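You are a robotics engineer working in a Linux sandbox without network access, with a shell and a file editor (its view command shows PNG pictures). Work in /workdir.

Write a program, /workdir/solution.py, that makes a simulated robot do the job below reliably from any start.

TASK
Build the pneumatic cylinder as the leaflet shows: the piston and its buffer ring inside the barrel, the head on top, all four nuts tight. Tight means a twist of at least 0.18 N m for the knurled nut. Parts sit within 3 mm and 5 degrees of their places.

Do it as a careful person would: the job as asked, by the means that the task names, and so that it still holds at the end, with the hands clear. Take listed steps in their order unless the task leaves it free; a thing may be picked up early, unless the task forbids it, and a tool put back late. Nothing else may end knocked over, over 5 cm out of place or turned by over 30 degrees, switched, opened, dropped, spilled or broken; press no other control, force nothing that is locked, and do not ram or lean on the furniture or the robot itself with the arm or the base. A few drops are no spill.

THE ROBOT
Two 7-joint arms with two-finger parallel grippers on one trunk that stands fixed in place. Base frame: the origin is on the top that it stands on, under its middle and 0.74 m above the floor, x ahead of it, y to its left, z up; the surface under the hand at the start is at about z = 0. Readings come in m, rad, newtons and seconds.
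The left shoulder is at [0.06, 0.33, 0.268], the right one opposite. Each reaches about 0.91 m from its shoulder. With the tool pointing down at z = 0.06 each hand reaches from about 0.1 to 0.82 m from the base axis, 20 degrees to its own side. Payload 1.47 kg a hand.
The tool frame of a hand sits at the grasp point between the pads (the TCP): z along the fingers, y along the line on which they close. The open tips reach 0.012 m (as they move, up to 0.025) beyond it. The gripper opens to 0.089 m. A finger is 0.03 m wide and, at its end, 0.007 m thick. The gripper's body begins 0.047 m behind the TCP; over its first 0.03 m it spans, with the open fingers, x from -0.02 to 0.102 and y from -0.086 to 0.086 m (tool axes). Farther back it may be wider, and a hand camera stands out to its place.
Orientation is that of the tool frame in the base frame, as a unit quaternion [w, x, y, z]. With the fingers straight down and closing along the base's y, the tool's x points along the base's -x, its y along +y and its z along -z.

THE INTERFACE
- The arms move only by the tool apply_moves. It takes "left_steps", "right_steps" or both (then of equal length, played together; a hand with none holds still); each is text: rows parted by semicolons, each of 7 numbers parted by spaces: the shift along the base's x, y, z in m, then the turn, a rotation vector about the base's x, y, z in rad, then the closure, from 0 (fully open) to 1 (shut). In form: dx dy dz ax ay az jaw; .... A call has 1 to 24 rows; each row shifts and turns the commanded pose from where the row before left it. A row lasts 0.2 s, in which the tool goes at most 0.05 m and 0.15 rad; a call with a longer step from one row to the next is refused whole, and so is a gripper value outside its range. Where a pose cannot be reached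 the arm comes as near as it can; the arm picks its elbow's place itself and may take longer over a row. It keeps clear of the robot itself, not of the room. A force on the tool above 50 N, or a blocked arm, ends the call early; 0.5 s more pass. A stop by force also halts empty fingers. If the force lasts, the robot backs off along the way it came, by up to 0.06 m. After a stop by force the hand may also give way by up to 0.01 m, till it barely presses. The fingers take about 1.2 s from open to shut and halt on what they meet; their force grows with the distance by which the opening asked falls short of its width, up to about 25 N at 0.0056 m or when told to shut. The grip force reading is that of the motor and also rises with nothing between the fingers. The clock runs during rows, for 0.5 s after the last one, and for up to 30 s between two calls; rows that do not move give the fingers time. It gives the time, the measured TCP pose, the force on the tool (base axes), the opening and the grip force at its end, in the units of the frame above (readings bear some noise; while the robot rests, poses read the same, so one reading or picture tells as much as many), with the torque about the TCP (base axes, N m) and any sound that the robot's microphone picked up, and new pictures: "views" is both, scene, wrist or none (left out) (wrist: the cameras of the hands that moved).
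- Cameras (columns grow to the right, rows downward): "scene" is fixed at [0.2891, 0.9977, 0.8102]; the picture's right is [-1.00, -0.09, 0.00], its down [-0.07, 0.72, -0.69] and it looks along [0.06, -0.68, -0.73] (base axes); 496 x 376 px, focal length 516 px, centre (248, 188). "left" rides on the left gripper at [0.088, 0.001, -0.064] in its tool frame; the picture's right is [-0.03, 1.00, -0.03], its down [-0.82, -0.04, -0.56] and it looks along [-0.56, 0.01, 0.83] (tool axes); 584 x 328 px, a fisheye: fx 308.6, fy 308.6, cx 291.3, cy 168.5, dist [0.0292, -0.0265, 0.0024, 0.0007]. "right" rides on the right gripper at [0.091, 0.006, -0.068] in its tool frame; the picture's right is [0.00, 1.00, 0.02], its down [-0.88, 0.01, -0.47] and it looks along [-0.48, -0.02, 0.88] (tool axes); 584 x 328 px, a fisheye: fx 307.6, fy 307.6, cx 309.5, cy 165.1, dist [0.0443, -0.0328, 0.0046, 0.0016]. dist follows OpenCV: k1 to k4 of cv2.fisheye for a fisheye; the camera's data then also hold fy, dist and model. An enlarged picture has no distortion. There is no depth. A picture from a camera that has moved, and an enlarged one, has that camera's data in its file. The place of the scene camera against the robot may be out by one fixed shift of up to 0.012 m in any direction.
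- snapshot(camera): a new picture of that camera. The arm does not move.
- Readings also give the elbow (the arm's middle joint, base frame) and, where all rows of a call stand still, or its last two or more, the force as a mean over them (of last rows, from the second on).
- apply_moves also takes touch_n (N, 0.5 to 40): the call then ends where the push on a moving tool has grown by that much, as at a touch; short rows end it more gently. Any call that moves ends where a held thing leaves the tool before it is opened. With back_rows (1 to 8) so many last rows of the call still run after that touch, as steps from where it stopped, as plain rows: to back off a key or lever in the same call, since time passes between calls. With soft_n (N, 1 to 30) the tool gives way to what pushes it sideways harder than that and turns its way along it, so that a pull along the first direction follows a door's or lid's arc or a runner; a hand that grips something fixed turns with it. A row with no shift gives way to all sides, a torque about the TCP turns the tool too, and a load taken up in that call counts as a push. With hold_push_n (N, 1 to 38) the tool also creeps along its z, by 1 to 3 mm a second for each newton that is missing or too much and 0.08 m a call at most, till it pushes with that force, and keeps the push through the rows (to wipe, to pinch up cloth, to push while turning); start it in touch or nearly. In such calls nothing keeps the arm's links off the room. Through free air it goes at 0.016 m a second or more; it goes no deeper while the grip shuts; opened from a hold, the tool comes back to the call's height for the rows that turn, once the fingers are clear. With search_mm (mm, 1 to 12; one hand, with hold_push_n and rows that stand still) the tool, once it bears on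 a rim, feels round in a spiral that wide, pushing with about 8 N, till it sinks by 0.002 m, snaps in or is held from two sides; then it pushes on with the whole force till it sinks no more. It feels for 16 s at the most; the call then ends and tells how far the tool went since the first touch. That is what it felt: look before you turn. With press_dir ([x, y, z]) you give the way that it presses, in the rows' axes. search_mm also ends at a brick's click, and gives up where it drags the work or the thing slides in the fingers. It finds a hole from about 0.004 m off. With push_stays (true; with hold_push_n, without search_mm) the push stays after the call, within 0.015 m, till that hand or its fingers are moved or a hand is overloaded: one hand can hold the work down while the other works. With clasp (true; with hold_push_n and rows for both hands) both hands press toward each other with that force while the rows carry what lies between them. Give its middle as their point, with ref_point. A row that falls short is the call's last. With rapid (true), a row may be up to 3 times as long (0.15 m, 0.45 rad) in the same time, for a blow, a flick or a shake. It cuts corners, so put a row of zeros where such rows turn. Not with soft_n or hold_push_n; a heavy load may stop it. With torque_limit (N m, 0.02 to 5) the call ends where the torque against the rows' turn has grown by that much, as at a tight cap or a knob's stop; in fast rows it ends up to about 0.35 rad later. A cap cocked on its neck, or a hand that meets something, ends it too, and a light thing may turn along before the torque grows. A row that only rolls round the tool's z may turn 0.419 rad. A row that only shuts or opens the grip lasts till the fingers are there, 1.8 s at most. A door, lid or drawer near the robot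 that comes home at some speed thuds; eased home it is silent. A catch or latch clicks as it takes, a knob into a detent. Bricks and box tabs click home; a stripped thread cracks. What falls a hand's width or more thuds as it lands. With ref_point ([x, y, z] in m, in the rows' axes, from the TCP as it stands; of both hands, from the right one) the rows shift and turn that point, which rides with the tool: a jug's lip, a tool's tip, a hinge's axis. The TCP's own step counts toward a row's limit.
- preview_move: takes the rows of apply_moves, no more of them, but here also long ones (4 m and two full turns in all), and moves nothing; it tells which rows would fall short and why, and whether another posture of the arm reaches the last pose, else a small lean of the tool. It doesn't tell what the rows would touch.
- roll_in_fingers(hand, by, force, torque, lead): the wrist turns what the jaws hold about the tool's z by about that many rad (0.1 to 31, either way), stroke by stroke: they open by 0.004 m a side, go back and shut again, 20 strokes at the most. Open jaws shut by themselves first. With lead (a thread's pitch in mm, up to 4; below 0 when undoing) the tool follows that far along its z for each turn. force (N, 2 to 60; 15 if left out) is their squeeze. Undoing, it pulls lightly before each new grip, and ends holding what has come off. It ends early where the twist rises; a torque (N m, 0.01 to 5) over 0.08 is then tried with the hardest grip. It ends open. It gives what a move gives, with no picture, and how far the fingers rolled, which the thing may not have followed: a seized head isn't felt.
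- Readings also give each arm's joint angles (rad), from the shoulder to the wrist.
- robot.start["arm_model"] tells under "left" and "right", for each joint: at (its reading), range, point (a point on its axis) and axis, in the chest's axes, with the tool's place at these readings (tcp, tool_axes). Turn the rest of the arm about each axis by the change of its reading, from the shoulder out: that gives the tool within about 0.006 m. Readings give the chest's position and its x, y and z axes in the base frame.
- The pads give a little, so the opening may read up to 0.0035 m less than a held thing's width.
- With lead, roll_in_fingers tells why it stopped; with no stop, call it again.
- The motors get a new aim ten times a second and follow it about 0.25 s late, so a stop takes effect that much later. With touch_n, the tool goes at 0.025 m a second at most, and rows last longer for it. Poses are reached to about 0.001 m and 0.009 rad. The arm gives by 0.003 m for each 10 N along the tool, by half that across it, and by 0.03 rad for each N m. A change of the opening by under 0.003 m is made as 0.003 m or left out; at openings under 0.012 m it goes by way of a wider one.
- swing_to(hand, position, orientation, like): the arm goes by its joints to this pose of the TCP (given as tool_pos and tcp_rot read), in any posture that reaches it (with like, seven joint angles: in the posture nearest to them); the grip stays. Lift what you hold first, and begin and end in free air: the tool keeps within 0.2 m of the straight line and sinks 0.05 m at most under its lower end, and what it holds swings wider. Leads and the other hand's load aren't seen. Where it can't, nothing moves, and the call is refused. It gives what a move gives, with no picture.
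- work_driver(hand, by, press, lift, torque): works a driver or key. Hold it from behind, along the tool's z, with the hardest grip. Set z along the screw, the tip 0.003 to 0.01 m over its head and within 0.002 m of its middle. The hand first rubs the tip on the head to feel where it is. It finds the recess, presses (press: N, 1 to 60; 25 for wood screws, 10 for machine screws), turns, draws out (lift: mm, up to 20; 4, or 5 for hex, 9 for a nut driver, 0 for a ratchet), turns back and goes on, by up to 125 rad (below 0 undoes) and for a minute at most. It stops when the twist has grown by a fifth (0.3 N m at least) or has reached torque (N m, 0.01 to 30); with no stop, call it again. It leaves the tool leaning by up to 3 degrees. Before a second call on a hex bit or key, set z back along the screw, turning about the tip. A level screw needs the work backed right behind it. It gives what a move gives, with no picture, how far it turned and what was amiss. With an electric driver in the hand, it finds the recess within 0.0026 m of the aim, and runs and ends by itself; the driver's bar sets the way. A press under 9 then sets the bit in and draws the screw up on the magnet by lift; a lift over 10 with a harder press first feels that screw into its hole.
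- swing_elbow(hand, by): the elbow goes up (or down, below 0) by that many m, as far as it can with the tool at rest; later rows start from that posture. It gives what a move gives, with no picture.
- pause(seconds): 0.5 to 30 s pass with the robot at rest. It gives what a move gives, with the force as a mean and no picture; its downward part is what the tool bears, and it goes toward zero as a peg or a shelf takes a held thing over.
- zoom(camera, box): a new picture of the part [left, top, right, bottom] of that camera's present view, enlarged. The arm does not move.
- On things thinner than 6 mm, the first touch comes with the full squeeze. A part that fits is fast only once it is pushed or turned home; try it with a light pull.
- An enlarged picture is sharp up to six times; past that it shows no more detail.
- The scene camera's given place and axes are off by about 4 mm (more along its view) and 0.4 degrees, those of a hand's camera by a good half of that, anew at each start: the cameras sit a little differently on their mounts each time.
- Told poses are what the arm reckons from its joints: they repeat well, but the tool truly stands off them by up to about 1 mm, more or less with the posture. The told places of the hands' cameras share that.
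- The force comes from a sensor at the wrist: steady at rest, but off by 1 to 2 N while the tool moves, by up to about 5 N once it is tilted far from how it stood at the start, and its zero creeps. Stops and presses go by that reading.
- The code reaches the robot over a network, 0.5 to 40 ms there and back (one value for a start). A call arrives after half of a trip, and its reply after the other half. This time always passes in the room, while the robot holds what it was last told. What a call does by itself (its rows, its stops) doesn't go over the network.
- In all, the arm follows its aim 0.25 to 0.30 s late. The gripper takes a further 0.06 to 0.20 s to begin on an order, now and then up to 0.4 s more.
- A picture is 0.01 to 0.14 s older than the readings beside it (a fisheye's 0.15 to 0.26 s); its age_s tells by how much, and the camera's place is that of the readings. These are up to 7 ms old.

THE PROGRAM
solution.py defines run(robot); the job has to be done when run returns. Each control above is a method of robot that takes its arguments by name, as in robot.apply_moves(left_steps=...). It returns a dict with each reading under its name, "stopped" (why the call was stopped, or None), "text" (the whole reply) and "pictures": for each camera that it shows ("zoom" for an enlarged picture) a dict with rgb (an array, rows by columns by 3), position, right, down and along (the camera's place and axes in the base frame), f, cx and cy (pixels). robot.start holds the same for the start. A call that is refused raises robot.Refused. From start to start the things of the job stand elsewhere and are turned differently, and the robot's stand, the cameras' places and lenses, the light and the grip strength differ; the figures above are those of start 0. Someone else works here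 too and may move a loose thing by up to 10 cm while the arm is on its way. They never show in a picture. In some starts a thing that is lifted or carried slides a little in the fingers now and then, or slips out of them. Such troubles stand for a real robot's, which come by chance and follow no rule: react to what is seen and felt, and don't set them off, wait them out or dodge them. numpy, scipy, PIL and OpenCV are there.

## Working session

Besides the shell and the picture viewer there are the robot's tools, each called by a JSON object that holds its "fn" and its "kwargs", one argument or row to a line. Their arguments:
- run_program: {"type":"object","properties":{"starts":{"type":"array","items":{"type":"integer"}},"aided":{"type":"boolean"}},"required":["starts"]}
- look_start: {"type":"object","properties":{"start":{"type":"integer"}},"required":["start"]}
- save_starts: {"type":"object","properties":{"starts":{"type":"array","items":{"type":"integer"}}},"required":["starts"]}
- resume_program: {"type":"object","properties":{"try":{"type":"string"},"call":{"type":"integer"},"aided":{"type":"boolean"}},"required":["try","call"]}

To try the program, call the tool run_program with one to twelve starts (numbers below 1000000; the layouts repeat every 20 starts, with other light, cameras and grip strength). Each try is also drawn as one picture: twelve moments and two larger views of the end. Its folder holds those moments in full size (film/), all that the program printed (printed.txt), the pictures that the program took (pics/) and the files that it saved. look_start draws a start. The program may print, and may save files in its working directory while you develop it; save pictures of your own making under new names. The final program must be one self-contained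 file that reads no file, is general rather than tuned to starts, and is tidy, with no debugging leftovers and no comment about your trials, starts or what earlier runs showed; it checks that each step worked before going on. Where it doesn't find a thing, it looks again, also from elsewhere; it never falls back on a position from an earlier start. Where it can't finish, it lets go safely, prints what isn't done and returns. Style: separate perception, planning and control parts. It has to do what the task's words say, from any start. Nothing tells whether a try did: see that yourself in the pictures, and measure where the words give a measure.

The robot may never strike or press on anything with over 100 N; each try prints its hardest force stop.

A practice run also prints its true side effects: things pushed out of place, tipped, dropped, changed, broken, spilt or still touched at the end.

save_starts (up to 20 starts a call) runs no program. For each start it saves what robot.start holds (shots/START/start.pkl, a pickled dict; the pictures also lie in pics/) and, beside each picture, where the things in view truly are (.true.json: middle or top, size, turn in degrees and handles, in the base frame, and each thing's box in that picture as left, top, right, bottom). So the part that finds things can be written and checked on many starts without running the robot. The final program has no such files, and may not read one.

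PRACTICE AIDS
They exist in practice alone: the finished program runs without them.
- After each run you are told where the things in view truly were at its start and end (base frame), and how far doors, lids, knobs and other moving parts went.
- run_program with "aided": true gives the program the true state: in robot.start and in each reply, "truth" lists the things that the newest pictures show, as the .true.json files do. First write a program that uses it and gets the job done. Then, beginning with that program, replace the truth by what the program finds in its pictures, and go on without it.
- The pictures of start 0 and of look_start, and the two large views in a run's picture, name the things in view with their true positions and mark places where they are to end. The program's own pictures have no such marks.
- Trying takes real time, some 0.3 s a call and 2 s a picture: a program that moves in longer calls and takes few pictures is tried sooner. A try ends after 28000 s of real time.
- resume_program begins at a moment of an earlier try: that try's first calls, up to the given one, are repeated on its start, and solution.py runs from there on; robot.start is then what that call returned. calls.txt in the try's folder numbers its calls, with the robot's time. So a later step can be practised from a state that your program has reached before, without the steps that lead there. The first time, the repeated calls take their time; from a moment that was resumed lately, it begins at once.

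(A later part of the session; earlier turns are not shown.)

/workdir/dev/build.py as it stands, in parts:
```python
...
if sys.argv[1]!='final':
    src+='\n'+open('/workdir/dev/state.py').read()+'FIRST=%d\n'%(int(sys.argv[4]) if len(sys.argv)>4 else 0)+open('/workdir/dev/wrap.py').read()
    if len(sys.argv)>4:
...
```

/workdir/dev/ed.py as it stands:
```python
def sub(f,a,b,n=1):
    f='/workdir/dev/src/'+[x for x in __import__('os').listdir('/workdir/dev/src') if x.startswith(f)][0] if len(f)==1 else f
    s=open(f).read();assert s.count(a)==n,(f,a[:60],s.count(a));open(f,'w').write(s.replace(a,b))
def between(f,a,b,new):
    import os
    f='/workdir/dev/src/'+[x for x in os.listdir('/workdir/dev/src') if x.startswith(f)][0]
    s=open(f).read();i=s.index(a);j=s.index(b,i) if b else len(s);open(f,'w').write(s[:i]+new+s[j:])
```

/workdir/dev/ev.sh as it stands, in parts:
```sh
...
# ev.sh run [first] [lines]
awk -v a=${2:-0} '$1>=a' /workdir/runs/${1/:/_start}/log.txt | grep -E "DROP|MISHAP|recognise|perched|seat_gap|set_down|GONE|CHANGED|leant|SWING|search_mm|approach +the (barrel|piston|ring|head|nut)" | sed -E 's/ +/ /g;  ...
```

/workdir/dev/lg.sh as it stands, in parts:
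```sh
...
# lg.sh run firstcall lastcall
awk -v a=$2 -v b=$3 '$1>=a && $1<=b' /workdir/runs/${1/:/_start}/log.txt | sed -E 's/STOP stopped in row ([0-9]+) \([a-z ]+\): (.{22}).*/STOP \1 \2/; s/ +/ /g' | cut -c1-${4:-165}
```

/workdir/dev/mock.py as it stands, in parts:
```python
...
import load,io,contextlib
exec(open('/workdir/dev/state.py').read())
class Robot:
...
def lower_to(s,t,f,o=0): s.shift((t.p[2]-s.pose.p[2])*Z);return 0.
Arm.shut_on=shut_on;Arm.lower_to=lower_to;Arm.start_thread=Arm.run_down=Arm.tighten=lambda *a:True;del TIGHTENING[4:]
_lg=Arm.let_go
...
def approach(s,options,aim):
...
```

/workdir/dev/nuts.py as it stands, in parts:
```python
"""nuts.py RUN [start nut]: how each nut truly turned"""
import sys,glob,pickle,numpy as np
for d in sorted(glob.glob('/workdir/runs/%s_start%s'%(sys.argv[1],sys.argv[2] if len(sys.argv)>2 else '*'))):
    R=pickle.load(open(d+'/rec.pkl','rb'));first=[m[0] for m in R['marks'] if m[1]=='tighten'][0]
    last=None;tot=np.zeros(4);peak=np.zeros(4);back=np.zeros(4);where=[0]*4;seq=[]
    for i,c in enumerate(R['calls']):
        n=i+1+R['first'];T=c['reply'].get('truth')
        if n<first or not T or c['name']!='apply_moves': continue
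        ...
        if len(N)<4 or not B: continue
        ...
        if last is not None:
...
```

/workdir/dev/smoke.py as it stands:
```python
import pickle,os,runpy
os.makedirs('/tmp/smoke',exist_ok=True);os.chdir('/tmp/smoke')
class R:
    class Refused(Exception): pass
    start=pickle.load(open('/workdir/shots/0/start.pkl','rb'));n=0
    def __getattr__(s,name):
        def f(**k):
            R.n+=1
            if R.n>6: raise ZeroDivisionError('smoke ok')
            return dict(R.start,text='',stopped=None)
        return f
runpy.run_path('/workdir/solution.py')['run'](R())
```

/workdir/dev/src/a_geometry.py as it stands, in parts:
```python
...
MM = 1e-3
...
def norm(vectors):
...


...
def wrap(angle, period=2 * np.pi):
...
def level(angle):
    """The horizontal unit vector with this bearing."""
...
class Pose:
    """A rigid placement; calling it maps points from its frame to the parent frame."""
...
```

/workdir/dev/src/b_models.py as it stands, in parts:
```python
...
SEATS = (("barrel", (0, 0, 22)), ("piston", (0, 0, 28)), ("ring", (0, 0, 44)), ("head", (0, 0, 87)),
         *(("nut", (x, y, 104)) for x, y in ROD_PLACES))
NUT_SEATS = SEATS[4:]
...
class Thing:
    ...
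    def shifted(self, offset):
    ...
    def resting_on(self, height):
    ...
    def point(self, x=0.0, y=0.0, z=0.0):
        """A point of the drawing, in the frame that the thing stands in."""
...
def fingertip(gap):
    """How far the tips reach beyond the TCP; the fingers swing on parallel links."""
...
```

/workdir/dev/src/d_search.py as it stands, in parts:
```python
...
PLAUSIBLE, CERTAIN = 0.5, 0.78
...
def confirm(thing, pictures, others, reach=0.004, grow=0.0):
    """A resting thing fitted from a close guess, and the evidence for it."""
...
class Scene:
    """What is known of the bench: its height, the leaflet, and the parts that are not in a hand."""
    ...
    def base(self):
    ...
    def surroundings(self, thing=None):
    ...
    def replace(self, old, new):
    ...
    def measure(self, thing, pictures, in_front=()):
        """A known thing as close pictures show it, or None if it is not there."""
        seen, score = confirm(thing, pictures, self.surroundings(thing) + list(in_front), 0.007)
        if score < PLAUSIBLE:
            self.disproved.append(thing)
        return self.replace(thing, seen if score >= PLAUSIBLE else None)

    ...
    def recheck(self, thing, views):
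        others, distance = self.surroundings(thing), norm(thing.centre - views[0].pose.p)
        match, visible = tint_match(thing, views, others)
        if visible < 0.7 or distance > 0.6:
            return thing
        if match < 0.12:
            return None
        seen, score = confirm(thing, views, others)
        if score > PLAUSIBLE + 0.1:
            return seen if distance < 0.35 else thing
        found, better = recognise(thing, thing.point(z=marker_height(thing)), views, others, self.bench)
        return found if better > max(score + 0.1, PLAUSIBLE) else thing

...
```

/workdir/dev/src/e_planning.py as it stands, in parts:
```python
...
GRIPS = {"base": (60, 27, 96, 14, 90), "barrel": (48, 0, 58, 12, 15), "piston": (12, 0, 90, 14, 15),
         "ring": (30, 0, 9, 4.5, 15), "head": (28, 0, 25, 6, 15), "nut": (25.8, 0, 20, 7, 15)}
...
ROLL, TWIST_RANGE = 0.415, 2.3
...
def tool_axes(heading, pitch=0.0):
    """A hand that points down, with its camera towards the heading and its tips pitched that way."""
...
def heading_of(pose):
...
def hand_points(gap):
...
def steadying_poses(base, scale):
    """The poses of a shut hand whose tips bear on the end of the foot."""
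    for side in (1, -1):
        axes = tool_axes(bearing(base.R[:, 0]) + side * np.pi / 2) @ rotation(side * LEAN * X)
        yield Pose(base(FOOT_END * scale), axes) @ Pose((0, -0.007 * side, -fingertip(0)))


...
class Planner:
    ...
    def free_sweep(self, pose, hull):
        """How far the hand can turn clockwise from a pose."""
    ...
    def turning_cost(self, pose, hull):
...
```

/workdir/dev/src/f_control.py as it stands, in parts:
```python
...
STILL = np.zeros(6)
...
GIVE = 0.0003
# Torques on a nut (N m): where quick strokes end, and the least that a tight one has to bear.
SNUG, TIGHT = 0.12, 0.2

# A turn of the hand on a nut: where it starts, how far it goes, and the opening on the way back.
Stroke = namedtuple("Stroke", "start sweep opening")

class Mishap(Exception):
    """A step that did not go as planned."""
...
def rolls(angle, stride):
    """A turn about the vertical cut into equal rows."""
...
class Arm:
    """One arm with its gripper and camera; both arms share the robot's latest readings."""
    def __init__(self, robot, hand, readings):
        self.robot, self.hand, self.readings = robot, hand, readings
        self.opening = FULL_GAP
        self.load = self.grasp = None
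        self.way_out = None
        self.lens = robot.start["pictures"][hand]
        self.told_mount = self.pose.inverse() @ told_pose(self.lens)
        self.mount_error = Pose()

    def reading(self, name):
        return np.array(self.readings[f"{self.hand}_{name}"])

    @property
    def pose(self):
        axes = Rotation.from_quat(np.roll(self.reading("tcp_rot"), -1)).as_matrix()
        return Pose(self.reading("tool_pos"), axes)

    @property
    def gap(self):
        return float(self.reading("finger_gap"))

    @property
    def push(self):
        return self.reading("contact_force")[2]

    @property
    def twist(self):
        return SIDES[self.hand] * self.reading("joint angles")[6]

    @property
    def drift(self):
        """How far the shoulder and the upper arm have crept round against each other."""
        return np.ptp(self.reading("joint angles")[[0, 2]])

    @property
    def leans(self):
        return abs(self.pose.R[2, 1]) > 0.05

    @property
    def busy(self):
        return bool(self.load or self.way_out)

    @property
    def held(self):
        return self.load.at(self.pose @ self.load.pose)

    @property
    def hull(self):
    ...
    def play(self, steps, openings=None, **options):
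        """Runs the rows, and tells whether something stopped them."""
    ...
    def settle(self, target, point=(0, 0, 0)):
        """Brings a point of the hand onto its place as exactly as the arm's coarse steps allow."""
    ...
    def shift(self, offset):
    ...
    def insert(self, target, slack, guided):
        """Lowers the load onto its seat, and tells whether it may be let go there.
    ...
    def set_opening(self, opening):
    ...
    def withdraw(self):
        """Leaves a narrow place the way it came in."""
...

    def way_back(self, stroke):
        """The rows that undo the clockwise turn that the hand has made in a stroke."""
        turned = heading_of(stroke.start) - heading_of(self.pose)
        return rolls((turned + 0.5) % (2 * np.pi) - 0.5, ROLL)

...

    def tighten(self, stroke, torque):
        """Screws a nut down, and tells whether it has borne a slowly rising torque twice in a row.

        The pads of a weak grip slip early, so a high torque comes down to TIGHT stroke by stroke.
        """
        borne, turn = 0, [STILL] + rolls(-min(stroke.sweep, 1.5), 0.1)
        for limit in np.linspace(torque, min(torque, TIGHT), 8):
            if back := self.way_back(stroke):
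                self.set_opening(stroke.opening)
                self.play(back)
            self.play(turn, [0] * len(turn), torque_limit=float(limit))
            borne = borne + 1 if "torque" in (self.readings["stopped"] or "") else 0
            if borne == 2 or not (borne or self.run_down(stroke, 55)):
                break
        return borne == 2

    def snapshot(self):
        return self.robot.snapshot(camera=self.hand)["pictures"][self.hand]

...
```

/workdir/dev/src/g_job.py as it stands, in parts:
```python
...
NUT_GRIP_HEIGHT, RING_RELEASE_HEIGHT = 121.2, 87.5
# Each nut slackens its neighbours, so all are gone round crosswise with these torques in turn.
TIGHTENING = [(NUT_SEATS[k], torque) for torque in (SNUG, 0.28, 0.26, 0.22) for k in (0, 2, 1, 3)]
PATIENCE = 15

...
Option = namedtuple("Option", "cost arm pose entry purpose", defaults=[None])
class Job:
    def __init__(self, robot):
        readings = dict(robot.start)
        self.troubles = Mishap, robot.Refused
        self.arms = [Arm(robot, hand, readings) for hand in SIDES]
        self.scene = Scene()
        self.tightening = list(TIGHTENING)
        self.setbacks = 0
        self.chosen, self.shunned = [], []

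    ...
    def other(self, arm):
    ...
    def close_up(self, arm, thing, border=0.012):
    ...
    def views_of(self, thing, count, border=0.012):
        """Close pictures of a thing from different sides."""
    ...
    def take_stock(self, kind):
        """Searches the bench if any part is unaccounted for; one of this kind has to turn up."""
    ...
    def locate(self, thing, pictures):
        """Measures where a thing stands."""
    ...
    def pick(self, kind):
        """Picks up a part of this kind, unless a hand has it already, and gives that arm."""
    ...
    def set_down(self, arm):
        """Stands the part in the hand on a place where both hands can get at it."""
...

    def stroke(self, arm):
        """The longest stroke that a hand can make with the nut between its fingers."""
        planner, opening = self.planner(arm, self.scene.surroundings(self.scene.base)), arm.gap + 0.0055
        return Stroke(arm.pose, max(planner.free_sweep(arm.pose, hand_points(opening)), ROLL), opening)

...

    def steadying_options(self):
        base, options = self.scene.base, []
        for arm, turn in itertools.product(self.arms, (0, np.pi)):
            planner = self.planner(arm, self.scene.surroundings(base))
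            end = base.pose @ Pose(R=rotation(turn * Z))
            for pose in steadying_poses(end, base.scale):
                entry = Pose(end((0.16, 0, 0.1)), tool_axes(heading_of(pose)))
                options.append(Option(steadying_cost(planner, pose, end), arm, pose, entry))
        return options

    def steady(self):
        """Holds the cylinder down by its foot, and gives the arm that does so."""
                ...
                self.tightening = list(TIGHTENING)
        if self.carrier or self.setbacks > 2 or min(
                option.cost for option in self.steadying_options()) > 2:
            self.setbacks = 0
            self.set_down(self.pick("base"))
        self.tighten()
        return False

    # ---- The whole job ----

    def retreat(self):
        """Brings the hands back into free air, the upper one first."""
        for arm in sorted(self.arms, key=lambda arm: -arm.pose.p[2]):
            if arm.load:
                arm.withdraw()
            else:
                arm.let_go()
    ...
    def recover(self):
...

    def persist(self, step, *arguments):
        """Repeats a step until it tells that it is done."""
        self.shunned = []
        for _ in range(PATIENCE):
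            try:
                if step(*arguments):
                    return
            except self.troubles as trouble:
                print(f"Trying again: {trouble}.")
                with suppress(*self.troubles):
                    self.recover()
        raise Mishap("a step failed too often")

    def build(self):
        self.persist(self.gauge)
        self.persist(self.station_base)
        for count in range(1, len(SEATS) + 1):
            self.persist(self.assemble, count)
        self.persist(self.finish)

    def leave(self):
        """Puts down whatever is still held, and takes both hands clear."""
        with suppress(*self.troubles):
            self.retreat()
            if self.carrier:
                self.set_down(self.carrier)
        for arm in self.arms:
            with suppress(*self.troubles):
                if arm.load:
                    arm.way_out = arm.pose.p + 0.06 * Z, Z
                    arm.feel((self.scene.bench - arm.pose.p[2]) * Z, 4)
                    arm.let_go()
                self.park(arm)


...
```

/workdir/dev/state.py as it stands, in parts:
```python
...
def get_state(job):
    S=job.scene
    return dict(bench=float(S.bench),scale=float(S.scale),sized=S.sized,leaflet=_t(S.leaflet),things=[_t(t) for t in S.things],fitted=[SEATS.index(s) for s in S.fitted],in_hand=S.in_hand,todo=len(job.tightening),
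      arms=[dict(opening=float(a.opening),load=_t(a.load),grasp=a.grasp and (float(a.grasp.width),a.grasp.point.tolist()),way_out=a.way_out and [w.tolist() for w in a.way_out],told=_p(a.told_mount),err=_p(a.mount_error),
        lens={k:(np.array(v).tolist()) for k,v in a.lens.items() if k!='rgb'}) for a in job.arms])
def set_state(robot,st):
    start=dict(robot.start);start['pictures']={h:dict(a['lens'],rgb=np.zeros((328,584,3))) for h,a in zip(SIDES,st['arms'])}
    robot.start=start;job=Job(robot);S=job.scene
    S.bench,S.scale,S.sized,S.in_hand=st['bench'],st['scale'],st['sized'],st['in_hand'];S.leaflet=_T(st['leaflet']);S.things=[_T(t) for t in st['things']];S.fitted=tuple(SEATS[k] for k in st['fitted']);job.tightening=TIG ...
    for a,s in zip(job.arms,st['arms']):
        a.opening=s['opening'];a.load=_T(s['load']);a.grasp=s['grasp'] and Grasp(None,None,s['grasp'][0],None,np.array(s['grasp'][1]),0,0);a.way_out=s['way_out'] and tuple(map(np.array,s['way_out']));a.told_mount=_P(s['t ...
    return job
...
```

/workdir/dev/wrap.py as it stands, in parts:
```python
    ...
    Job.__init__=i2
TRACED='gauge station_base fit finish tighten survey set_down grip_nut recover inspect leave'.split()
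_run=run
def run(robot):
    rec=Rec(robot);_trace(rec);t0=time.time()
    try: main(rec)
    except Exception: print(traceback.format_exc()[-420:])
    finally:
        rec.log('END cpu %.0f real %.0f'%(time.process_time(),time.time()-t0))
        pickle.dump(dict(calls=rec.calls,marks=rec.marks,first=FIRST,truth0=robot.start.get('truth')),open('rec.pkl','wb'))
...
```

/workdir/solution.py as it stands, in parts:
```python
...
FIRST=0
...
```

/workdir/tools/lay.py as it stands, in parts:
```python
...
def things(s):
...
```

```bash
cd /workdir/dev && cat > /tmp/e3.py <<'E'
import sys; sys.path.insert(0,'/workdir/dev')
from ed import *
between('f','# Torques on a nut','\n# A turn of the hand','''# The torque (N m) at which a nut is snug, and a turn that leaves it well short of that.
SNUG, FREE_RUN = 0.12, 24
''')
between('f','    def way_back','    def snapshot','''    def turn_since(self, start):
        """How far the hand has turned clockwise from a pose."""
        return (heading_of(start) - heading_of(self.pose) + 0.5) % (2 * np.pi) - 0.5

    def screw(self, stroke, angle, torque, stride=ROLL):
        """Turns a nut by an angle; gives the turn after which it bore the torque, else infinity."""
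        for done in np.arange(0, angle - 0.1, stroke.sweep):
            sag = stroke.start.p[2] - self.pose.p[2] + GIVE * self.push
            back = rolls(self.turn_since(stroke.start), ROLL)
            regrip = back and [STILL, np.append(sag * (abs(sag) > MM) * Z, STILL[3:]), *back]
            turn = [STILL] + rolls(-min(stroke.sweep, angle - done), stride)
            openings = [stroke.opening] * len(regrip) + [0] * len(turn)
            stopped = self.play(regrip + turn, openings, torque_limit=torque)
            if self.gap < stroke.opening - 0.009:
                raise Mishap("the fingers missed the nut")
            if stopped and "torque" in self.readings["stopped"]:
                return done + self.turn_since(stroke.start)
        return np.inf

    def start_thread(self, stroke, tare):
        """Turns the nut in the hand part way down its rod, if it catches and resists a light pull."""
        first = max(stroke.sweep, 3.3)
        self.screw(stroke, first, SNUG)
        for _ in range(4):
            if self.push < tare - 2:
                self.screw(stroke, FREE_RUN - first, SNUG)
                return True
            self.shift(1.1 * MM * Z)
        return False

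''')
sub('f','''            self.way_out = None
            turn = step''','''            self.way_out = None
            if self.leans:
                self.shift(0.012 * Z)
            turn = step''')
sub('e','Pose((0, -0.007 * side, -fingertip(0)))','Pose((0, -0.005 * side, -fingertip(0)))')
sub('d','''        seen, score = confirm(thing, pictures, self.surroundings(thing) + list(in_front), 0.007)
''','''        guess = thing.resting_on(self.bench) if thing.kind == "base" else thing
        seen, score = confirm(guess, pictures, self.surroundings(thing) + list(in_front), 0.007)
''')
between('g','# Each nut slackens','PATIENCE','''CROSSWISE = NUT_SEATS[::2] + NUT_SEATS[1::2]
# The torques of the rounds of tightening (N m). They come down, since the pads of a weak grip
# slip early, yet stay above the 0.18 N m that counts as tight.
TIGHT = (0.27, 0.255, 0.24, 0.225, 0.21, 0.2, 0.2, 0.2)
# How far the hand may turn on a nut that stands firm, before the pads bite.
WIND_UP = 0.6
''')
sub('g','        self.tightening = list(TIGHTENING)\n','')
between('g','    def stroke','    def steadying_options','''    @property
    def nut_opening(self):
        return GRIPS["nut"][0] * MM * self.scene.scale + 0.0055

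    def stroke(self, arm):
        """The longest stroke that a hand can make with the nut between its fingers."""
        planner = self.planner(arm, self.scene.surroundings(self.scene.base))
        sweep = planner.free_sweep(arm.pose, hand_points(self.nut_opening))
        return Stroke(arm.pose, max(sweep, ROLL), self.nut_opening)

    def straddle(self, arm, seat):
        """Lowers the open fingers round a nut that sits on its rod."""
        def grip_place():
            tips = self.scene.base.point(*seat[1][:2], NUT_GRIP_HEIGHT)
            return tips + fingertip(self.nut_opening) * Z

        arm.set_opening(self.nut_opening)
        planner = self.planner(arm, self.scene.surroundings(self.scene.base))
        poses = [Pose(grip_place(), tool_axes(k * np.pi / 8)) for k in range(16)]
        axes = self.approach([Option(planner.turning_cost(pose, arm.hull), arm, pose,
                                     pose.shifted(0.04 * Z)) for pose in poses], "the nut").pose.R
        self.locate(self.scene.base, [self.close_up(arm, self.scene.base)])
        pose = Pose(grip_place(), axes)
        arm.settle(pose.shifted(0.022 * Z))
        if arm.lower_to(pose, 4) > 0.002:
            raise Mishap("the fingers met something on the way down to the nut")

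''')
between('g','    def tighten','    # ---- The whole job','''    def go_round(self, arm, angle, torque):
        """Turns each nut slowly; gives the most that one turned before it bore the torque."""
        turns = []
        for seat in CROSSWISE:
            self.straddle(arm, seat)
            turns.append(arm.screw(self.stroke(arm), angle, torque, angle / 22))
            arm.set_opening(self.nut_opening)
            arm.withdraw()
        return max(turns)

    def tighten(self):
        """Screws all nuts down and tight with one hand, while the other holds the cylinder.

        Each turns only a little at a time, so that the head stays level. As each slackens its
        neighbours, the hand goes round till all have stood firm twice in a row.
        """
        self.take_stock("base")
        if self.scene.base:
            self.locate(self.scene.base, self.views_of(self.scene.base, 1))
        if self.carrier or self.setbacks > 2 or min(
                option.cost for option in self.steadying_options()) > 2:
            self.setbacks = 0
            self.set_down(self.pick("base"))
        arm, firm = self.other(self.steady()), 0
        if all(self.go_round(arm, 3.7, SNUG) == np.inf for _ in range(10)):
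            raise Mishap("the nuts did not come down onto the head")
        for torque in TIGHT:
            firm = firm + 1 if self.go_round(arm, 1.6, torque) < WIND_UP else 0
            if firm == 2:
                self.retreat()
                return True
        raise Mishap("the nuts did not come tight")

    def verify(self):
        """Checks by eye that the head and the nuts are down in their places."""
        self.take_stock("base")
        pictures = self.views_of(self.scene.base, 2)
        self.locate(self.scene.base, pictures)
        for seat in SEATS[3:]:
            if self.scene.gap(seat, pictures) > 0.002:
                raise Mishap(f"the {seat[0]} is not seen down in its place")
        return True

''')
between('g','    def persist','    def leave','''    def persist(self, step, *arguments):
        """Repeats a step until it tells that it is done."""
        self.shunned, reason = [], "a step made no headway"
        for _ in range(PATIENCE):
            try:
                if step(*arguments):
                    return
            except self.troubles as trouble:
                reason = str(trouble)
                print(f"Trying again: {reason}.")
                with suppress(*self.troubles):
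                    self.recover()
        raise Mishap(reason)

    def build(self):
        self.persist(self.gauge)
        self.persist(self.station_base)
        for count in range(1, len(SEATS) + 1):
            self.persist(self.assemble, count)
        self.persist(self.tighten)
        self.persist(self.verify)

''')
sub('/workdir/dev/state.py',',todo=len(job.tightening)','')
sub('/workdir/dev/state.py',";job.tightening=TIGHTENING[len(TIGHTENING)-st.get('todo',len(TIGHTENING)):]","")
sub('/workdir/dev/wrap.py',"fit finish tighten survey set_down grip_nut","fit verify tighten survey set_down go_round")
sub('/workdir/dev/mock.py',"Arm.start_thread=Arm.run_down=Arm.tighten=lambda *a:True;del TIGHTENING[4:]","Arm.start_thread=lambda *a:True;Arm.screw=lambda *a:0;_gr=Job.go_round;Job.go_round=lambda s,a,b,t:_gr(s,a,b,t) if t==SNUG else 0")
E
python /tmp/e3.py && python build.py final && cat > m5.py <<'E'
PATIENCE=8
def watch(rec):
    screw=Arm.screw;gr=Job.go_round;out=[]
    def yaws(arm):
        T=arm.readings['truth'];b=[t for t in T if 'base' in t['name']][0]['yaw']
        return min([t for t in T if 'nut' in t['name']],key=lambda t:norm(np.array(t['centre'])[:2]-arm.pose.p[:2]))['yaw']-b
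    def s2(arm,stroke,angle,torque,stride=ROLL):
        if stride==ROLL: return screw(arm,stroke,angle,torque)
        y=yaws(arm);r=screw(arm,stroke,angle,torque,stride)
        out.append('.' if r==np.inf and torque==SNUG else '%d'%((y-yaws(arm)+60)%360-60)+'*'*int(r==np.inf));return r
    def g2(self,arm,angle,torque):
        out.append('|' if torque==SNUG else '|%.2f:'%torque);return gr(self,arm,angle,torque)
    Arm.screw=s2;Job.go_round=g2;return out
def main(rec):
    out=watch(rec)
    try:
        if FIRST:
            job=set_state(rec,STATE);job.persist(job.tighten);job.persist(job.verify);job.leave()
        else: _run(rec)
    finally: print(' '.join(out).replace('. ','.'))
E
python build.py dev m5.py && python smoke.py | tail -1
```

```text
2179 lines
UNDEFINED TIGHTENING in __init__
UNDEFINED TIGHTENING in finish
UNDEFINED TIGHTENING in set_state
Traceback (most recent call last):
  File "/tmp/e3.py", line 54, in <module>
    sub('g','        self.tightening = list(TIGHTENING)\n','')
    ~~~^^^^^^^^^^^^^^^^^^^^^^^^^^^^^^^^^^^^^^^^^^^^^^^^^^^^^^^
  File "/workdir/dev/ed.py", line 3, in sub
    s=open(f).read();assert s.count(a)==n,(f,a[:60],s.count(a));open(f,'w').write(s.replace(a,b))
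                            ^^^^^^^^^^^^^
AssertionError: ('/workdir/dev/src/g_job.py', '        self.tightening = list(TIGHTENING)\n', 2)
```

```bash
cd /workdir/dev && python - <<'E'
s=open('/tmp/e3.py').read()
i=s.index("sub('g','        self.tightening = list(TIGHTENING)")
rest=s[i:].replace("sub('g','        self.tightening = list(TIGHTENING)\\n','')","sub('g','Scene()\\n        self.tightening = list(TIGHTENING)\\n','Scene()\\n')")
exec("import sys; sys.path.insert(0,'/workdir/dev')\nfrom ed import *\n"+rest)
E
python build.py final; cat > m5.py <<'E'
PATIENCE=8
def watch(rec):
    screw=Arm.screw;gr=Job.go_round;out=[]
    def yaws(arm):
        T=arm.readings['truth'];b=[t for t in T if 'base' in t['name']][0]['yaw']
        return min([t for t in T if 'nut' in t['name']],key=lambda t:norm(np.array(t['centre'])[:2]-arm.pose.p[:2]))['yaw']-b
    def s2(arm,stroke,angle,torque,stride=ROLL):
        if stride==ROLL: return screw(arm,stroke,angle,torque)
        y=yaws(arm);r=screw(arm,stroke,angle,torque,stride)
        out.append('.' if r==np.inf and torque==SNUG else '%d'%((y-yaws(arm)+60)%360-60)+'*'*int(r==np.inf));return r
    def g2(self,arm,angle,torque):
        out.append('|' if torque==SNUG else '|%.2f:'%torque);return gr(self,arm,angle,torque)
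    Arm.screw=s2;Job.go_round=g2;return out
def main(rec):
    out=watch(rec)
    try:
        if FIRST:
            job=set_state(rec,STATE);job.persist(job.tighten);job.persist(job.verify);job.leave()
        else: _run(rec)
    finally: print(' '.join(out).replace('. ','.'))
E
export OMP_NUM_THREADS=1; timeout 200 python mock.py 1 2 0; grep "> finish" ../runs/033_start{3,16}/log.txt
```

```text
2093 lines
unused: {'run'}
1 ok 38s nut3.6 put:nut base0.1 [0.193 0.098]
../runs/033_start3/log.txt:245 479 > finish
../runs/033_start3/log.txt:536 990 > finish
../runs/033_start3/log.txt:544 1000 > finish
../runs/033_start16/log.txt:243 462 > finish
../runs/033_start16/log.txt:509 951 > finish
../runs/033_start16/log.txt:518 962 > finish
```

```bash
cd /workdir/dev && python build.py dev m5.py 033_start16 243
```

```text
2199 lines
```

{"fn": "resume_program", "kwargs": {
  "try": "033_start16",
  "call": 243,
  "aided": true
}}

```text
start 16: the program ran to its end; ended at 1171 s after 363 calls; force stops 0; side effects: none; picture: runs/034_start16/film.png
truly, at the start (base frame, m): cylinder base middle [0.186, 0.143, 0.046], turned 156.0 degrees; cylinder barrel middle [0.34, 0.302, 0.027], turned 73.0 degrees; piston middle [0.323, 0.141, 0.043], turned 112.0 degrees; buffer ring middle [0.414, 0.147, 0.001], turned 38.0 degrees; cylinder head middle [0.329, 0.012, 0.009], turned -155.0 degrees; knurled nut middle [0.19, 0.058, 0.006], turned 155.0 degrees; knurled nut middle [0.446, -0.185, 0.006], turned -130.0 degrees; knurled nut middle [0.425, -0.116, 0.006], turned 43.0 degrees; knurled nut middle [0.223, -0.103, 0.006], turned 14.0 degrees; cylinder leaflet middle [0.582, 0.079, 0.133], turned -96.0 degrees
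truly, at the end (base frame, m): cylinder base middle [0.333, -0.188, 0.046], turned 93.0 degrees; cylinder barrel middle [0.324, -0.188, 0.047], turned 75.0 degrees; piston middle [0.324, -0.188, 0.069], turned 143.0 degrees; buffer ring middle [0.323, -0.188, 0.042], turned -8.0 degrees; cylinder head middle [0.324, -0.188, 0.09], turned -178.0 degrees; knurled nut middle [0.3, -0.215, 0.102], turned -54.0 degrees; knurled nut middle [0.35, -0.212, 0.102], turned 9.0 degrees; knurled nut middle [0.348, -0.162, 0.102], turned -77.0 degrees; knurled nut middle [0.298, -0.165, 0.102], turned -159.0 degrees
| ....| ....| ....| ....| ....| .192 .185 | 1 11 6 -5 |0.27: 0 13 15 10 |0.26: 0 2 0 2
```

```bash
cd /workdir/dev && export OMP_NUM_THREADS=1 && python nuts.py 034 && sed -i '/rd=Arm.run_down/d; s/^DROPS=.*/DROPS=["barrel","piston","ring","head","nut","nut"];UPTO=6;PATIENCE=8;LOST=2;FREE_RUN=8/' m4.py && python build.py dev m4.py && python smoke.py | tail -1
```

```text
start16 total [1280. 1277. 1252. 1266.] back [1. 1. 5. 1.] [383, 326, 517, 326]
2205 lines
```

```bash
cd /workdir/dev && python smoke.py | tail -2
```

```text
ZeroDivisionError: smoke ok
```

{"fn": "run_program", "kwargs": {
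  "starts": [20,21,22,25,26,27,31,35],
  "aided": true
}}

```text
start 20: the program ran to its end; ended at 194 s after 112 calls; force stops 0; side effects: none; picture: runs/035_start20/film.png
truly, at the start (base frame, m): cylinder base middle [0.409, 0.527, 0.052], turned 110.0 degrees; cylinder barrel middle [0.58, 0.563, 0.033], turned -157.0 degrees; piston middle [0.32, 0.137, 0.049], turned -151.0 degrees; buffer ring middle [0.331, 0.249, 0.006], turned 23.0 degrees; cylinder head middle [0.498, 0.405, 0.015], turned -58.0 degrees; knurled nut middle [0.32, 0.334, 0.012], turned -43.0 degrees; knurled nut middle [0.262, 0.362, 0.012], turned 73.0 degrees; knurled nut middle [0.167, 0.083, 0.012], turned -68.0 degrees; knurled nut middle [0.125, -0.062, 0.012], turned -69.0 degrees; cylinder leaflet middle [0.562, 0.077, 0.137], turned -136.0 degrees
truly, at the end (base frame, m): cylinder base middle [0.252, -0.124, 0.053], turned -70.0 degrees; cylinder barrel middle [0.252, -0.124, 0.057], turned 173.0 degrees; piston middle [0.185, -0.168, 0.013], turned 112.0 degrees; buffer ring middle [0.331, 0.249, 0.006], turned 23.0 degrees; cylinder head middle [0.498, 0.405, 0.015], turned -58.0 degrees; knurled nut middle [0.32, 0.334, 0.012], turned -43.0 degrees; knurled nut middle [0.262, 0.362, 0.012], turned 73.0 degrees; knurled nut middle [0.167, 0.083, 0.012], turned -68.0 degrees; knurled nut middle [0.125, -0.062, 0.012], turned -69.0 degrees
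"solution.py", line 2159, in g
    try: return f(self,*a,**k)
                ~^^^^^^^^^^^^^
  File "solution.py", line 1783, in inspect
    self.scene.review(pictures)
    ~~~~~~~~~~~~~~~~~^^^^^^^^^^
  File "solution.py", line 949, in review
    self.things += [thing] * (score > PLAUSIBLE + 0.1)
                   ~~~~~~~~^~~~~~~~~~~~~~~~~~~~~~~~~~~
TypeError: can't multiply sequence by non-int of type 'numpy.bool'

start 21: the program ran to its end; ended at 103 s after 59 calls; force stops 0; side effects: none; picture: runs/035_start21/film.png
truly, at the start (base frame, m): cylinder base middle [0.185, 0.092, 0.055], turned -54.0 degrees; cylinder barrel middle [0.478, 0.419, 0.034], turned -155.0 degrees; piston middle [0.265, -0.166, 0.051], turned 65.0 degrees; buffer ring middle [0.545, 0.225, 0.005], turned -96.0 degrees; cylinder head middle [0.361, 0.32, 0.014], turned 161.0 degrees; knurled nut middle [0.332, -0.095, 0.011], turned -128.0 degrees; knurled nut middle [0.287, 0.188, 0.011], turned -39.0 degrees; knurled nut middle [0.422, 0.272, 0.011], turned -21.0 degrees; knurled nut middle [0.305, -0.019, 0.011], turned -163.0 degrees; cylinder leaflet middle [0.569, 0.01, 0.129], turned -139.0 degrees
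truly, at the end (base frame, m): cylinder base middle [0.185, 0.092, 0.055], turned -54.0 degrees; cylinder barrel middle [0.18, 0.088, 0.06], turned -126.0 degrees; piston middle [0.265, -0.166, 0.051], turned 65.0 degrees; buffer ring middle [0.545, 0.225, 0.005], turned -96.0 degrees; cylinder head middle [0.361, 0.32, 0.014], turned 161.0 degrees; knurled nut middle [0.332, -0.095, 0.011], turned -128.0 degrees; knurled nut middle [0.287, 0.188, 0.011], turned -39.0 degrees; knurled nut middle [0.422, 0.272, 0.011], turned -21.0 degrees; knurled nut middle [0.305, -0.019, 0.011], turned -163.0 degrees
"solution.py", line 2159, in g
    try: return f(self,*a,**k)
                ~^^^^^^^^^^^^^
  File "solution.py", line 1783, in inspect
    self.scene.review(pictures)
    ~~~~~~~~~~~~~~~~~^^^^^^^^^^
  File "solution.py", line 949, in review
    self.things += [thing] * (score > PLAUSIBLE + 0.1)
                   ~~~~~~~~^~~~~~~~~~~~~~~~~~~~~~~~~~~
TypeError: can't multiply sequence by non-int of type 'numpy.bool'

start 22: the program ran to its end; ended at 193 s after 116 calls; force stops 0; side effects: none; picture: runs/035_start22/film.png
truly, at the start (base frame, m): cylinder base middle [0.227, 0.292, 0.048], turned 145.0 degrees; cylinder barrel middle [0.417, 0.339, 0.027], turned 25.0 degrees; piston middle [0.226, -0.089, 0.044], turned 52.0 degrees; buffer ring middle [0.5, 0.342, -0.001], turned -134.0 degrees; cylinder head middle [0.564, 0.294, 0.008], turned 70.0 degrees; knurled nut middle [0.205, 0.05, 0.005], turned 157.0 degrees; knurled nut middle [0.307, 0.191, 0.005], turned -154.0 degrees; knurled nut middle [0.145, 0.176, 0.005], turned 149.0 degrees; knurled nut middle [0.298, 0.009, 0.005], turned -99.0 degrees; cylinder leaflet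 middle [0.613, 0.014, 0.13], turned -140.0 degrees
truly, at the end (base frame, m): cylinder base middle [0.372, 0.102, 0.048], turned -123.0 degrees; cylinder barrel middle [0.38, 0.098, 0.049], turned -18.0 degrees; piston middle [0.195, -0.001, 0.006], turned 77.0 degrees; buffer ring middle [0.5, 0.342, -0.001], turned -134.0 degrees; cylinder head middle [0.564, 0.294, 0.008], turned 70.0 degrees; knurled nut middle [0.205, 0.05, 0.005], turned 157.0 degrees; knurled nut middle [0.307, 0.191, 0.005], turned -154.0 degrees; knurled nut middle [0.145, 0.176, 0.005], turned 149.0 degrees; knurled nut middle [0.298, 0.009, 0.005], turned -99.0 degrees
"solution.py", line 2159, in g
    try: return f(self,*a,**k)
                ~^^^^^^^^^^^^^
  File "solution.py", line 1783, in inspect
    self.scene.review(pictures)
    ~~~~~~~~~~~~~~~~~^^^^^^^^^^
  File "solution.py", line 949, in review
    self.things += [thing] * (score > PLAUSIBLE + 0.1)
                   ~~~~~~~~^~~~~~~~~~~~~~~~~~~~~~~~~~~
TypeError: can't multiply sequence by non-int of type 'numpy.bool'

start 25: the program ran to its end; ended at 303 s after 181 calls; force stops 0; side effects: none; picture: runs/035_start25/film.png
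truly, at the start (base frame, m): cylinder base middle [0.19, 0.15, 0.052], turned 41.0 degrees; cylinder barrel middle [0.329, 0.16, 0.03], turned -110.0 degrees; piston middle [0.202, 0.01, 0.048], turned -5.0 degrees; buffer ring middle [0.327, -0.018, 0.0], turned 180.0 degrees; cylinder head middle [0.342, 0.352, 0.009], turned -168.0 degrees; knurled nut middle [0.273, -0.043, 0.006], turned -146.0 degrees; knurled nut middle [0.284, -0.269, 0.006], turned -95.0 degrees; knurled nut middle [0.459, -0.17, 0.006], turned 159.0 degrees; knurled nut middle [0.432, -0.035, 0.006], turned -61.0 degrees; cylinder leaflet middle [0.591, 0.004, 0.117], turned -90.0 degrees
truly, at the end (base frame, m): cylinder base middle [0.348, -0.139, 0.052], turned 96.0 degrees; cylinder barrel middle [0.339, 0.101, 0.03], turned -85.0 degrees; piston middle [0.202, 0.01, 0.048], turned -5.0 degrees; buffer ring middle [0.304, -0.014, 0.0], turned 171.0 degrees; cylinder head middle [0.342, 0.352, 0.009], turned -168.0 degrees; knurled nut middle [0.273, -0.043, 0.006], turned -146.0 degrees; knurled nut middle [0.284, -0.269, 0.006], turned -95.0 degrees; knurled nut middle [0.459, -0.17, 0.006], turned 159.0 degrees; knurled nut middle [0.433, -0.036, 0.006], turned -65.0 degrees
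"solution.py", line 2159, in g
    try: return f(self,*a,**k)
                ~^^^^^^^^^^^^^
  File "solution.py", line 1783, in inspect
    self.scene.review(pictures)
    ~~~~~~~~~~~~~~~~~^^^^^^^^^^
  File "solution.py", line 949, in review
    self.things += [thing] * (score > PLAUSIBLE + 0.1)
                   ~~~~~~~~^~~~~~~~~~~~~~~~~~~~~~~~~~~
TypeError: can't multiply sequence by non-int of type 'numpy.bool'

start 26: the program ran to its end; ended at 154 s after 85 calls; force stops 0; side effects: none; picture: runs/035_start26/film.png
truly, at the start (base frame, m): cylinder base middle [0.192, 0.199, 0.054], turned 135.0 degrees; cylinder barrel middle [0.287, 0.03, 0.032], turned -177.0 degrees; piston middle [0.17, 0.043, 0.05], turned 109.0 degrees; buffer ring middle [0.365, 0.35, 0.001], turned 66.0 degrees; cylinder head middle [0.417, 0.232, 0.011], turned 95.0 degrees; knurled nut middle [0.035, -0.08, 0.007], turned -30.0 degrees; knurled nut middle [0.198, -0.18, 0.007], turned 87.0 degrees; knurled nut middle [0.192, 0.095, 0.007], turned 100.0 degrees; knurled nut middle [0.093, -0.039, 0.007], turned 57.0 degrees; cylinder leaflet middle [0.494, -0.046, 0.134], turned -135.0 degrees
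truly, at the end (base frame, m): cylinder base middle [0.284, 0.188, 0.054], turned 153.0 degrees; cylinder barrel middle [0.268, 0.176, 0.05], turned -165.0 degrees; piston middle [0.17, 0.043, 0.05], turned 109.0 degrees; buffer ring middle [0.365, 0.35, 0.001], turned 66.0 degrees; cylinder head middle [0.417, 0.232, 0.011], turned 95.0 degrees; knurled nut middle [0.035, -0.08, 0.007], turned -30.0 degrees; knurled nut middle [0.198, -0.18, 0.007], turned 87.0 degrees; knurled nut middle [0.192, 0.095, 0.007], turned 100.0 degrees; knurled nut middle [0.093, -0.039, 0.007], turned 57.0 degrees
"solution.py", line 2159, in g
    try: return f(self,*a,**k)
                ~^^^^^^^^^^^^^
  File "solution.py", line 1783, in inspect
    self.scene.review(pictures)
    ~~~~~~~~~~~~~~~~~^^^^^^^^^^
  File "solution.py", line 949, in review
    self.things += [thing] * (score > PLAUSIBLE + 0.1)
                   ~~~~~~~~^~~~~~~~~~~~~~~~~~~~~~~~~~~
TypeError: can't multiply sequence by non-int of type 'numpy.bool'

start 27: the program ran to its end; ended at 297 s after 199 calls; force stops 0; side effects: ac piston was dropped, not set down; picture: runs/035_start27/film.png
truly, at the start (base frame, m): cylinder base middle [0.432, -0.165, 0.055], turned 88.0 degrees; cylinder barrel middle [0.112, 0.084, 0.034], turned 33.0 degrees; piston middle [0.342, -0.095, 0.052], turned 123.0 degrees; buffer ring middle [0.141, -0.205, 0.006], turned 151.0 degrees; cylinder head middle [0.21, -0.059, 0.014], turned 140.0 degrees; knurled nut middle [0.301, -0.39, 0.011], turned 168.0 degrees; knurled nut middle [0.279, -0.318, 0.011], turned -29.0 degrees; knurled nut middle [0.422, -0.368, 0.011], turned -79.0 degrees; knurled nut middle [0.356, -0.265, 0.011], turned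 -40.0 degrees; cylinder leaflet middle [0.599, -0.021, 0.122], turned -42.0 degrees
truly, at the end (base frame, m): cylinder base middle [0.289, 0.116, 0.055], turned 70.0 degrees; cylinder barrel middle [0.28, 0.12, 0.057], turned -82.0 degrees; piston middle [0.377, -0.01, 0.012], turned -88.0 degrees; buffer ring middle [0.141, -0.205, 0.006], turned 151.0 degrees; cylinder head middle [0.21, -0.059, 0.014], turned 140.0 degrees; knurled nut middle [0.301, -0.39, 0.011], turned 168.0 degrees; knurled nut middle [0.279, -0.318, 0.011], turned -29.0 degrees; knurled nut middle [0.422, -0.368, 0.011], turned -79.0 degrees; knurled nut middle [0.356, -0.265, 0.011], turned -40.0 degrees
"solution.py", line 2159, in g
    try: return f(self,*a,**k)
                ~^^^^^^^^^^^^^
  File "solution.py", line 1783, in inspect
    self.scene.review(pictures)
    ~~~~~~~~~~~~~~~~~^^^^^^^^^^
  File "solution.py", line 949, in review
    self.things += [thing] * (score > PLAUSIBLE + 0.1)
                   ~~~~~~~~^~~~~~~~~~~~~~~~~~~~~~~~~~~
TypeError: can't multiply sequence by non-int of type 'numpy.bool'

start 31: the program ran to its end; ended at 170 s after 100 calls; force stops 0; side effects: none; picture: runs/035_start31/film.png
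truly, at the start (base frame, m): cylinder base middle [0.343, 0.133, 0.055], turned -140.0 degrees; cylinder barrel middle [0.404, 0.606, 0.034], turned -165.0 degrees; piston middle [0.057, 0.138, 0.052], turned -36.0 degrees; buffer ring middle [0.504, 0.299, 0.006], turned -139.0 degrees; cylinder head middle [0.252, 0.401, 0.014], turned -170.0 degrees; knurled nut middle [0.195, 0.277, 0.011], turned -145.0 degrees; knurled nut middle [0.273, 0.158, 0.011], turned 66.0 degrees; knurled nut middle [0.174, 0.016, 0.011], turned -164.0 degrees; knurled nut middle [0.261, 0.238, 0.011], turned 34.0 degrees; cylinder leaflet middle [0.623, 0.105, 0.124], turned -127.0 degrees
truly, at the end (base frame, m): cylinder base middle [0.291, 0.023, 0.055], turned -103.0 degrees; cylinder barrel middle [0.444, 0.146, 0.023], turned 153.0 degrees; piston middle [0.057, 0.138, 0.052], turned -36.0 degrees; buffer ring middle [0.504, 0.299, 0.006], turned -139.0 degrees; cylinder head middle [0.252, 0.401, 0.014], turned -170.0 degrees; knurled nut middle [0.195, 0.277, 0.011], turned -145.0 degrees; knurled nut middle [0.273, 0.158, 0.011], turned 66.0 degrees; knurled nut middle [0.174, 0.016, 0.011], turned -164.0 degrees; knurled nut middle [0.261, 0.238, 0.011], turned 34.0 degrees
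"solution.py", line 2159, in g
    try: return f(self,*a,**k)
                ~^^^^^^^^^^^^^
  File "solution.py", line 1783, in inspect
    self.scene.review(pictures)
    ~~~~~~~~~~~~~~~~~^^^^^^^^^^
  File "solution.py", line 949, in review
    self.things += [thing] * (score > PLAUSIBLE + 0.1)
                   ~~~~~~~~^~~~~~~~~~~~~~~~~~~~~~~~~~~
TypeError: can't multiply sequence by non-int of type 'numpy.bool'

start 35: the program ran to its end; ended at 226 s after 136 calls; force stops 0; side effects: none; picture: runs/035_start35/film.png
truly, at the start (base frame, m): cylinder base middle [0.371, 0.474, 0.052], turned 22.0 degrees; cylinder barrel middle [0.318, 0.091, 0.03], turned 158.0 degrees; piston middle [0.12, -0.136, 0.048], turned -21.0 degrees; buffer ring middle [0.493, 0.322, -0.001], turned 125.0 degrees; cylinder head middle [0.393, 0.26, 0.009], turned -121.0 degrees; knurled nut middle [0.195, 0.07, 0.005], turned -142.0 degrees; knurled nut middle [0.381, 0.117, 0.005], turned -66.0 degrees; knurled nut middle [0.308, 0.231, 0.005], turned 132.0 degrees; knurled nut middle [0.206, 0.145, 0.005], turned 163.0 degrees; cylinder leaflet middle [0.529, -0.038, 0.134], turned -136.0 degrees
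truly, at the end (base frame, m): cylinder base middle [0.229, -0.047, 0.052], turned 58.0 degrees; cylinder barrel middle [0.22, -0.042, 0.053], turned 121.0 degrees; piston middle [0.324, -0.301, 0.006], turned 38.0 degrees; buffer ring middle [0.493, 0.322, -0.001], turned 125.0 degrees; cylinder head middle [0.393, 0.26, 0.009], turned -121.0 degrees; knurled nut middle [0.195, 0.07, 0.005], turned -142.0 degrees; knurled nut middle [0.381, 0.117, 0.005], turned -66.0 degrees; knurled nut middle [0.308, 0.231, 0.005], turned 132.0 degrees; knurled nut middle [0.206, 0.145, 0.005], turned 163.0 degrees
"solution.py", line 2159, in g
    try: return f(self,*a,**k)
                ~^^^^^^^^^^^^^
  File "solution.py", line 1783, in inspect
    self.scene.review(pictures)
    ~~~~~~~~~~~~~~~~~^^^^^^^^^^
  File "solution.py", line 949, in review
    self.things += [thing] * (score > PLAUSIBLE + 0.1)
                   ~~~~~~~~^~~~~~~~~~~~~~~~~~~~~~~~~~~
TypeError: can't multiply sequence by non-int of type 'numpy.bool'
```

```bash
cd /workdir/dev && export OMP_NUM_THREADS=1 && python - <<'E'
from ed import *
sub('d','''                self.things += [thing] * (score > PLAUSIBLE + 0.1)
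''','''                if score > PLAUSIBLE + 0.1:
                    self.things.append(thing)
''')
sub('/workdir/dev/wrap.py','format_exc()[-420:]','format_exc()[-260:]')
E
for s in 20 21 22 25 26 27 31 35; do echo "== $s"; grep -E "DROP|MISHAP|perched|> set_down" ../runs/035_start$s/log.txt | sed -E 's/ +/ /g; s/\.[0-9] ([-0-9yt])/ \1/g' | grep -v "MISHAP drop" | cut -d' ' -f1,3- | tr '\n' ';' | cut -c1-520; echo; done; python rep.py 035:21 3 0.55 $(grep -E "see the base" ../runs/035_start21/log.txt | tail -3 | awk '{print $1+1}')
```

```text
== 20
45 > set_down;69 DROP barrel[260 -121 125 y-9 t0.2] dist 0;95 DROP piston[259 -121 124 y-39 t0.1] dist 0;109 find_perched barrel[256 -122 25 y0 t5.3] score 0.62;

== 21
44 DROP barrel[192 97 131 y21 t0.4] dist 0;56 find_perched barrel[188 95 29 y126 t2.4] score 0.39;

== 22
47 > set_down;72 DROP barrel[381 97 124 y-33 t0.1] dist 0;100 DROP piston[284 -18 36 y15 t0.2] dist 150;113 find_perched piston[379 97 17 y-122 t1.7] score 0.00;

== 25
50 MISHAP the base slipped out of the fingers;70 > set_down;101 DROP barrel[336 -110 131 y32 t0.1] dist 30;124 > set_down;132 MISHAP the barrel is not where it was;157 > set_down;165 MISHAP the barrel is not where it was;179 find_perched barrel[333 -140 23 y95 t3.8] score 0.28;

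== 26
49 > set_down;70 DROP barrel[291 166 133 y16 t0.5] dist 17;83 find_perched barrel[278 139 50 y-77 t90.7] score 0.70;

== 27
45 > set_down;69 DROP barrel[219 129 131 y6 t0.4] dist 61;113 MISHAP the barrel is not where it was;138 > set_down;182 DROP piston[295 65 132 y29 t0.2] dist 56;196 find_perched piston[280 119 23 y69 t1.5] score 0.00;

== 31
44 > set_down;65 DROP barrel[306 51 132 y29 t0.2] dist 33;85 MISHAP the barrel is not where it was;97 find_perched barrel[329 -37 49 y166 t88.8] score 0.22;

== 35
44 > set_down;68 DROP barrel[293 59 26 y3 t0.6] dist 122;117 DROP piston[191 -51 131 y-13 t0.3] dist 30;132 find_perched piston[219 -40 18 y57 t1.6] score 0.00;
```

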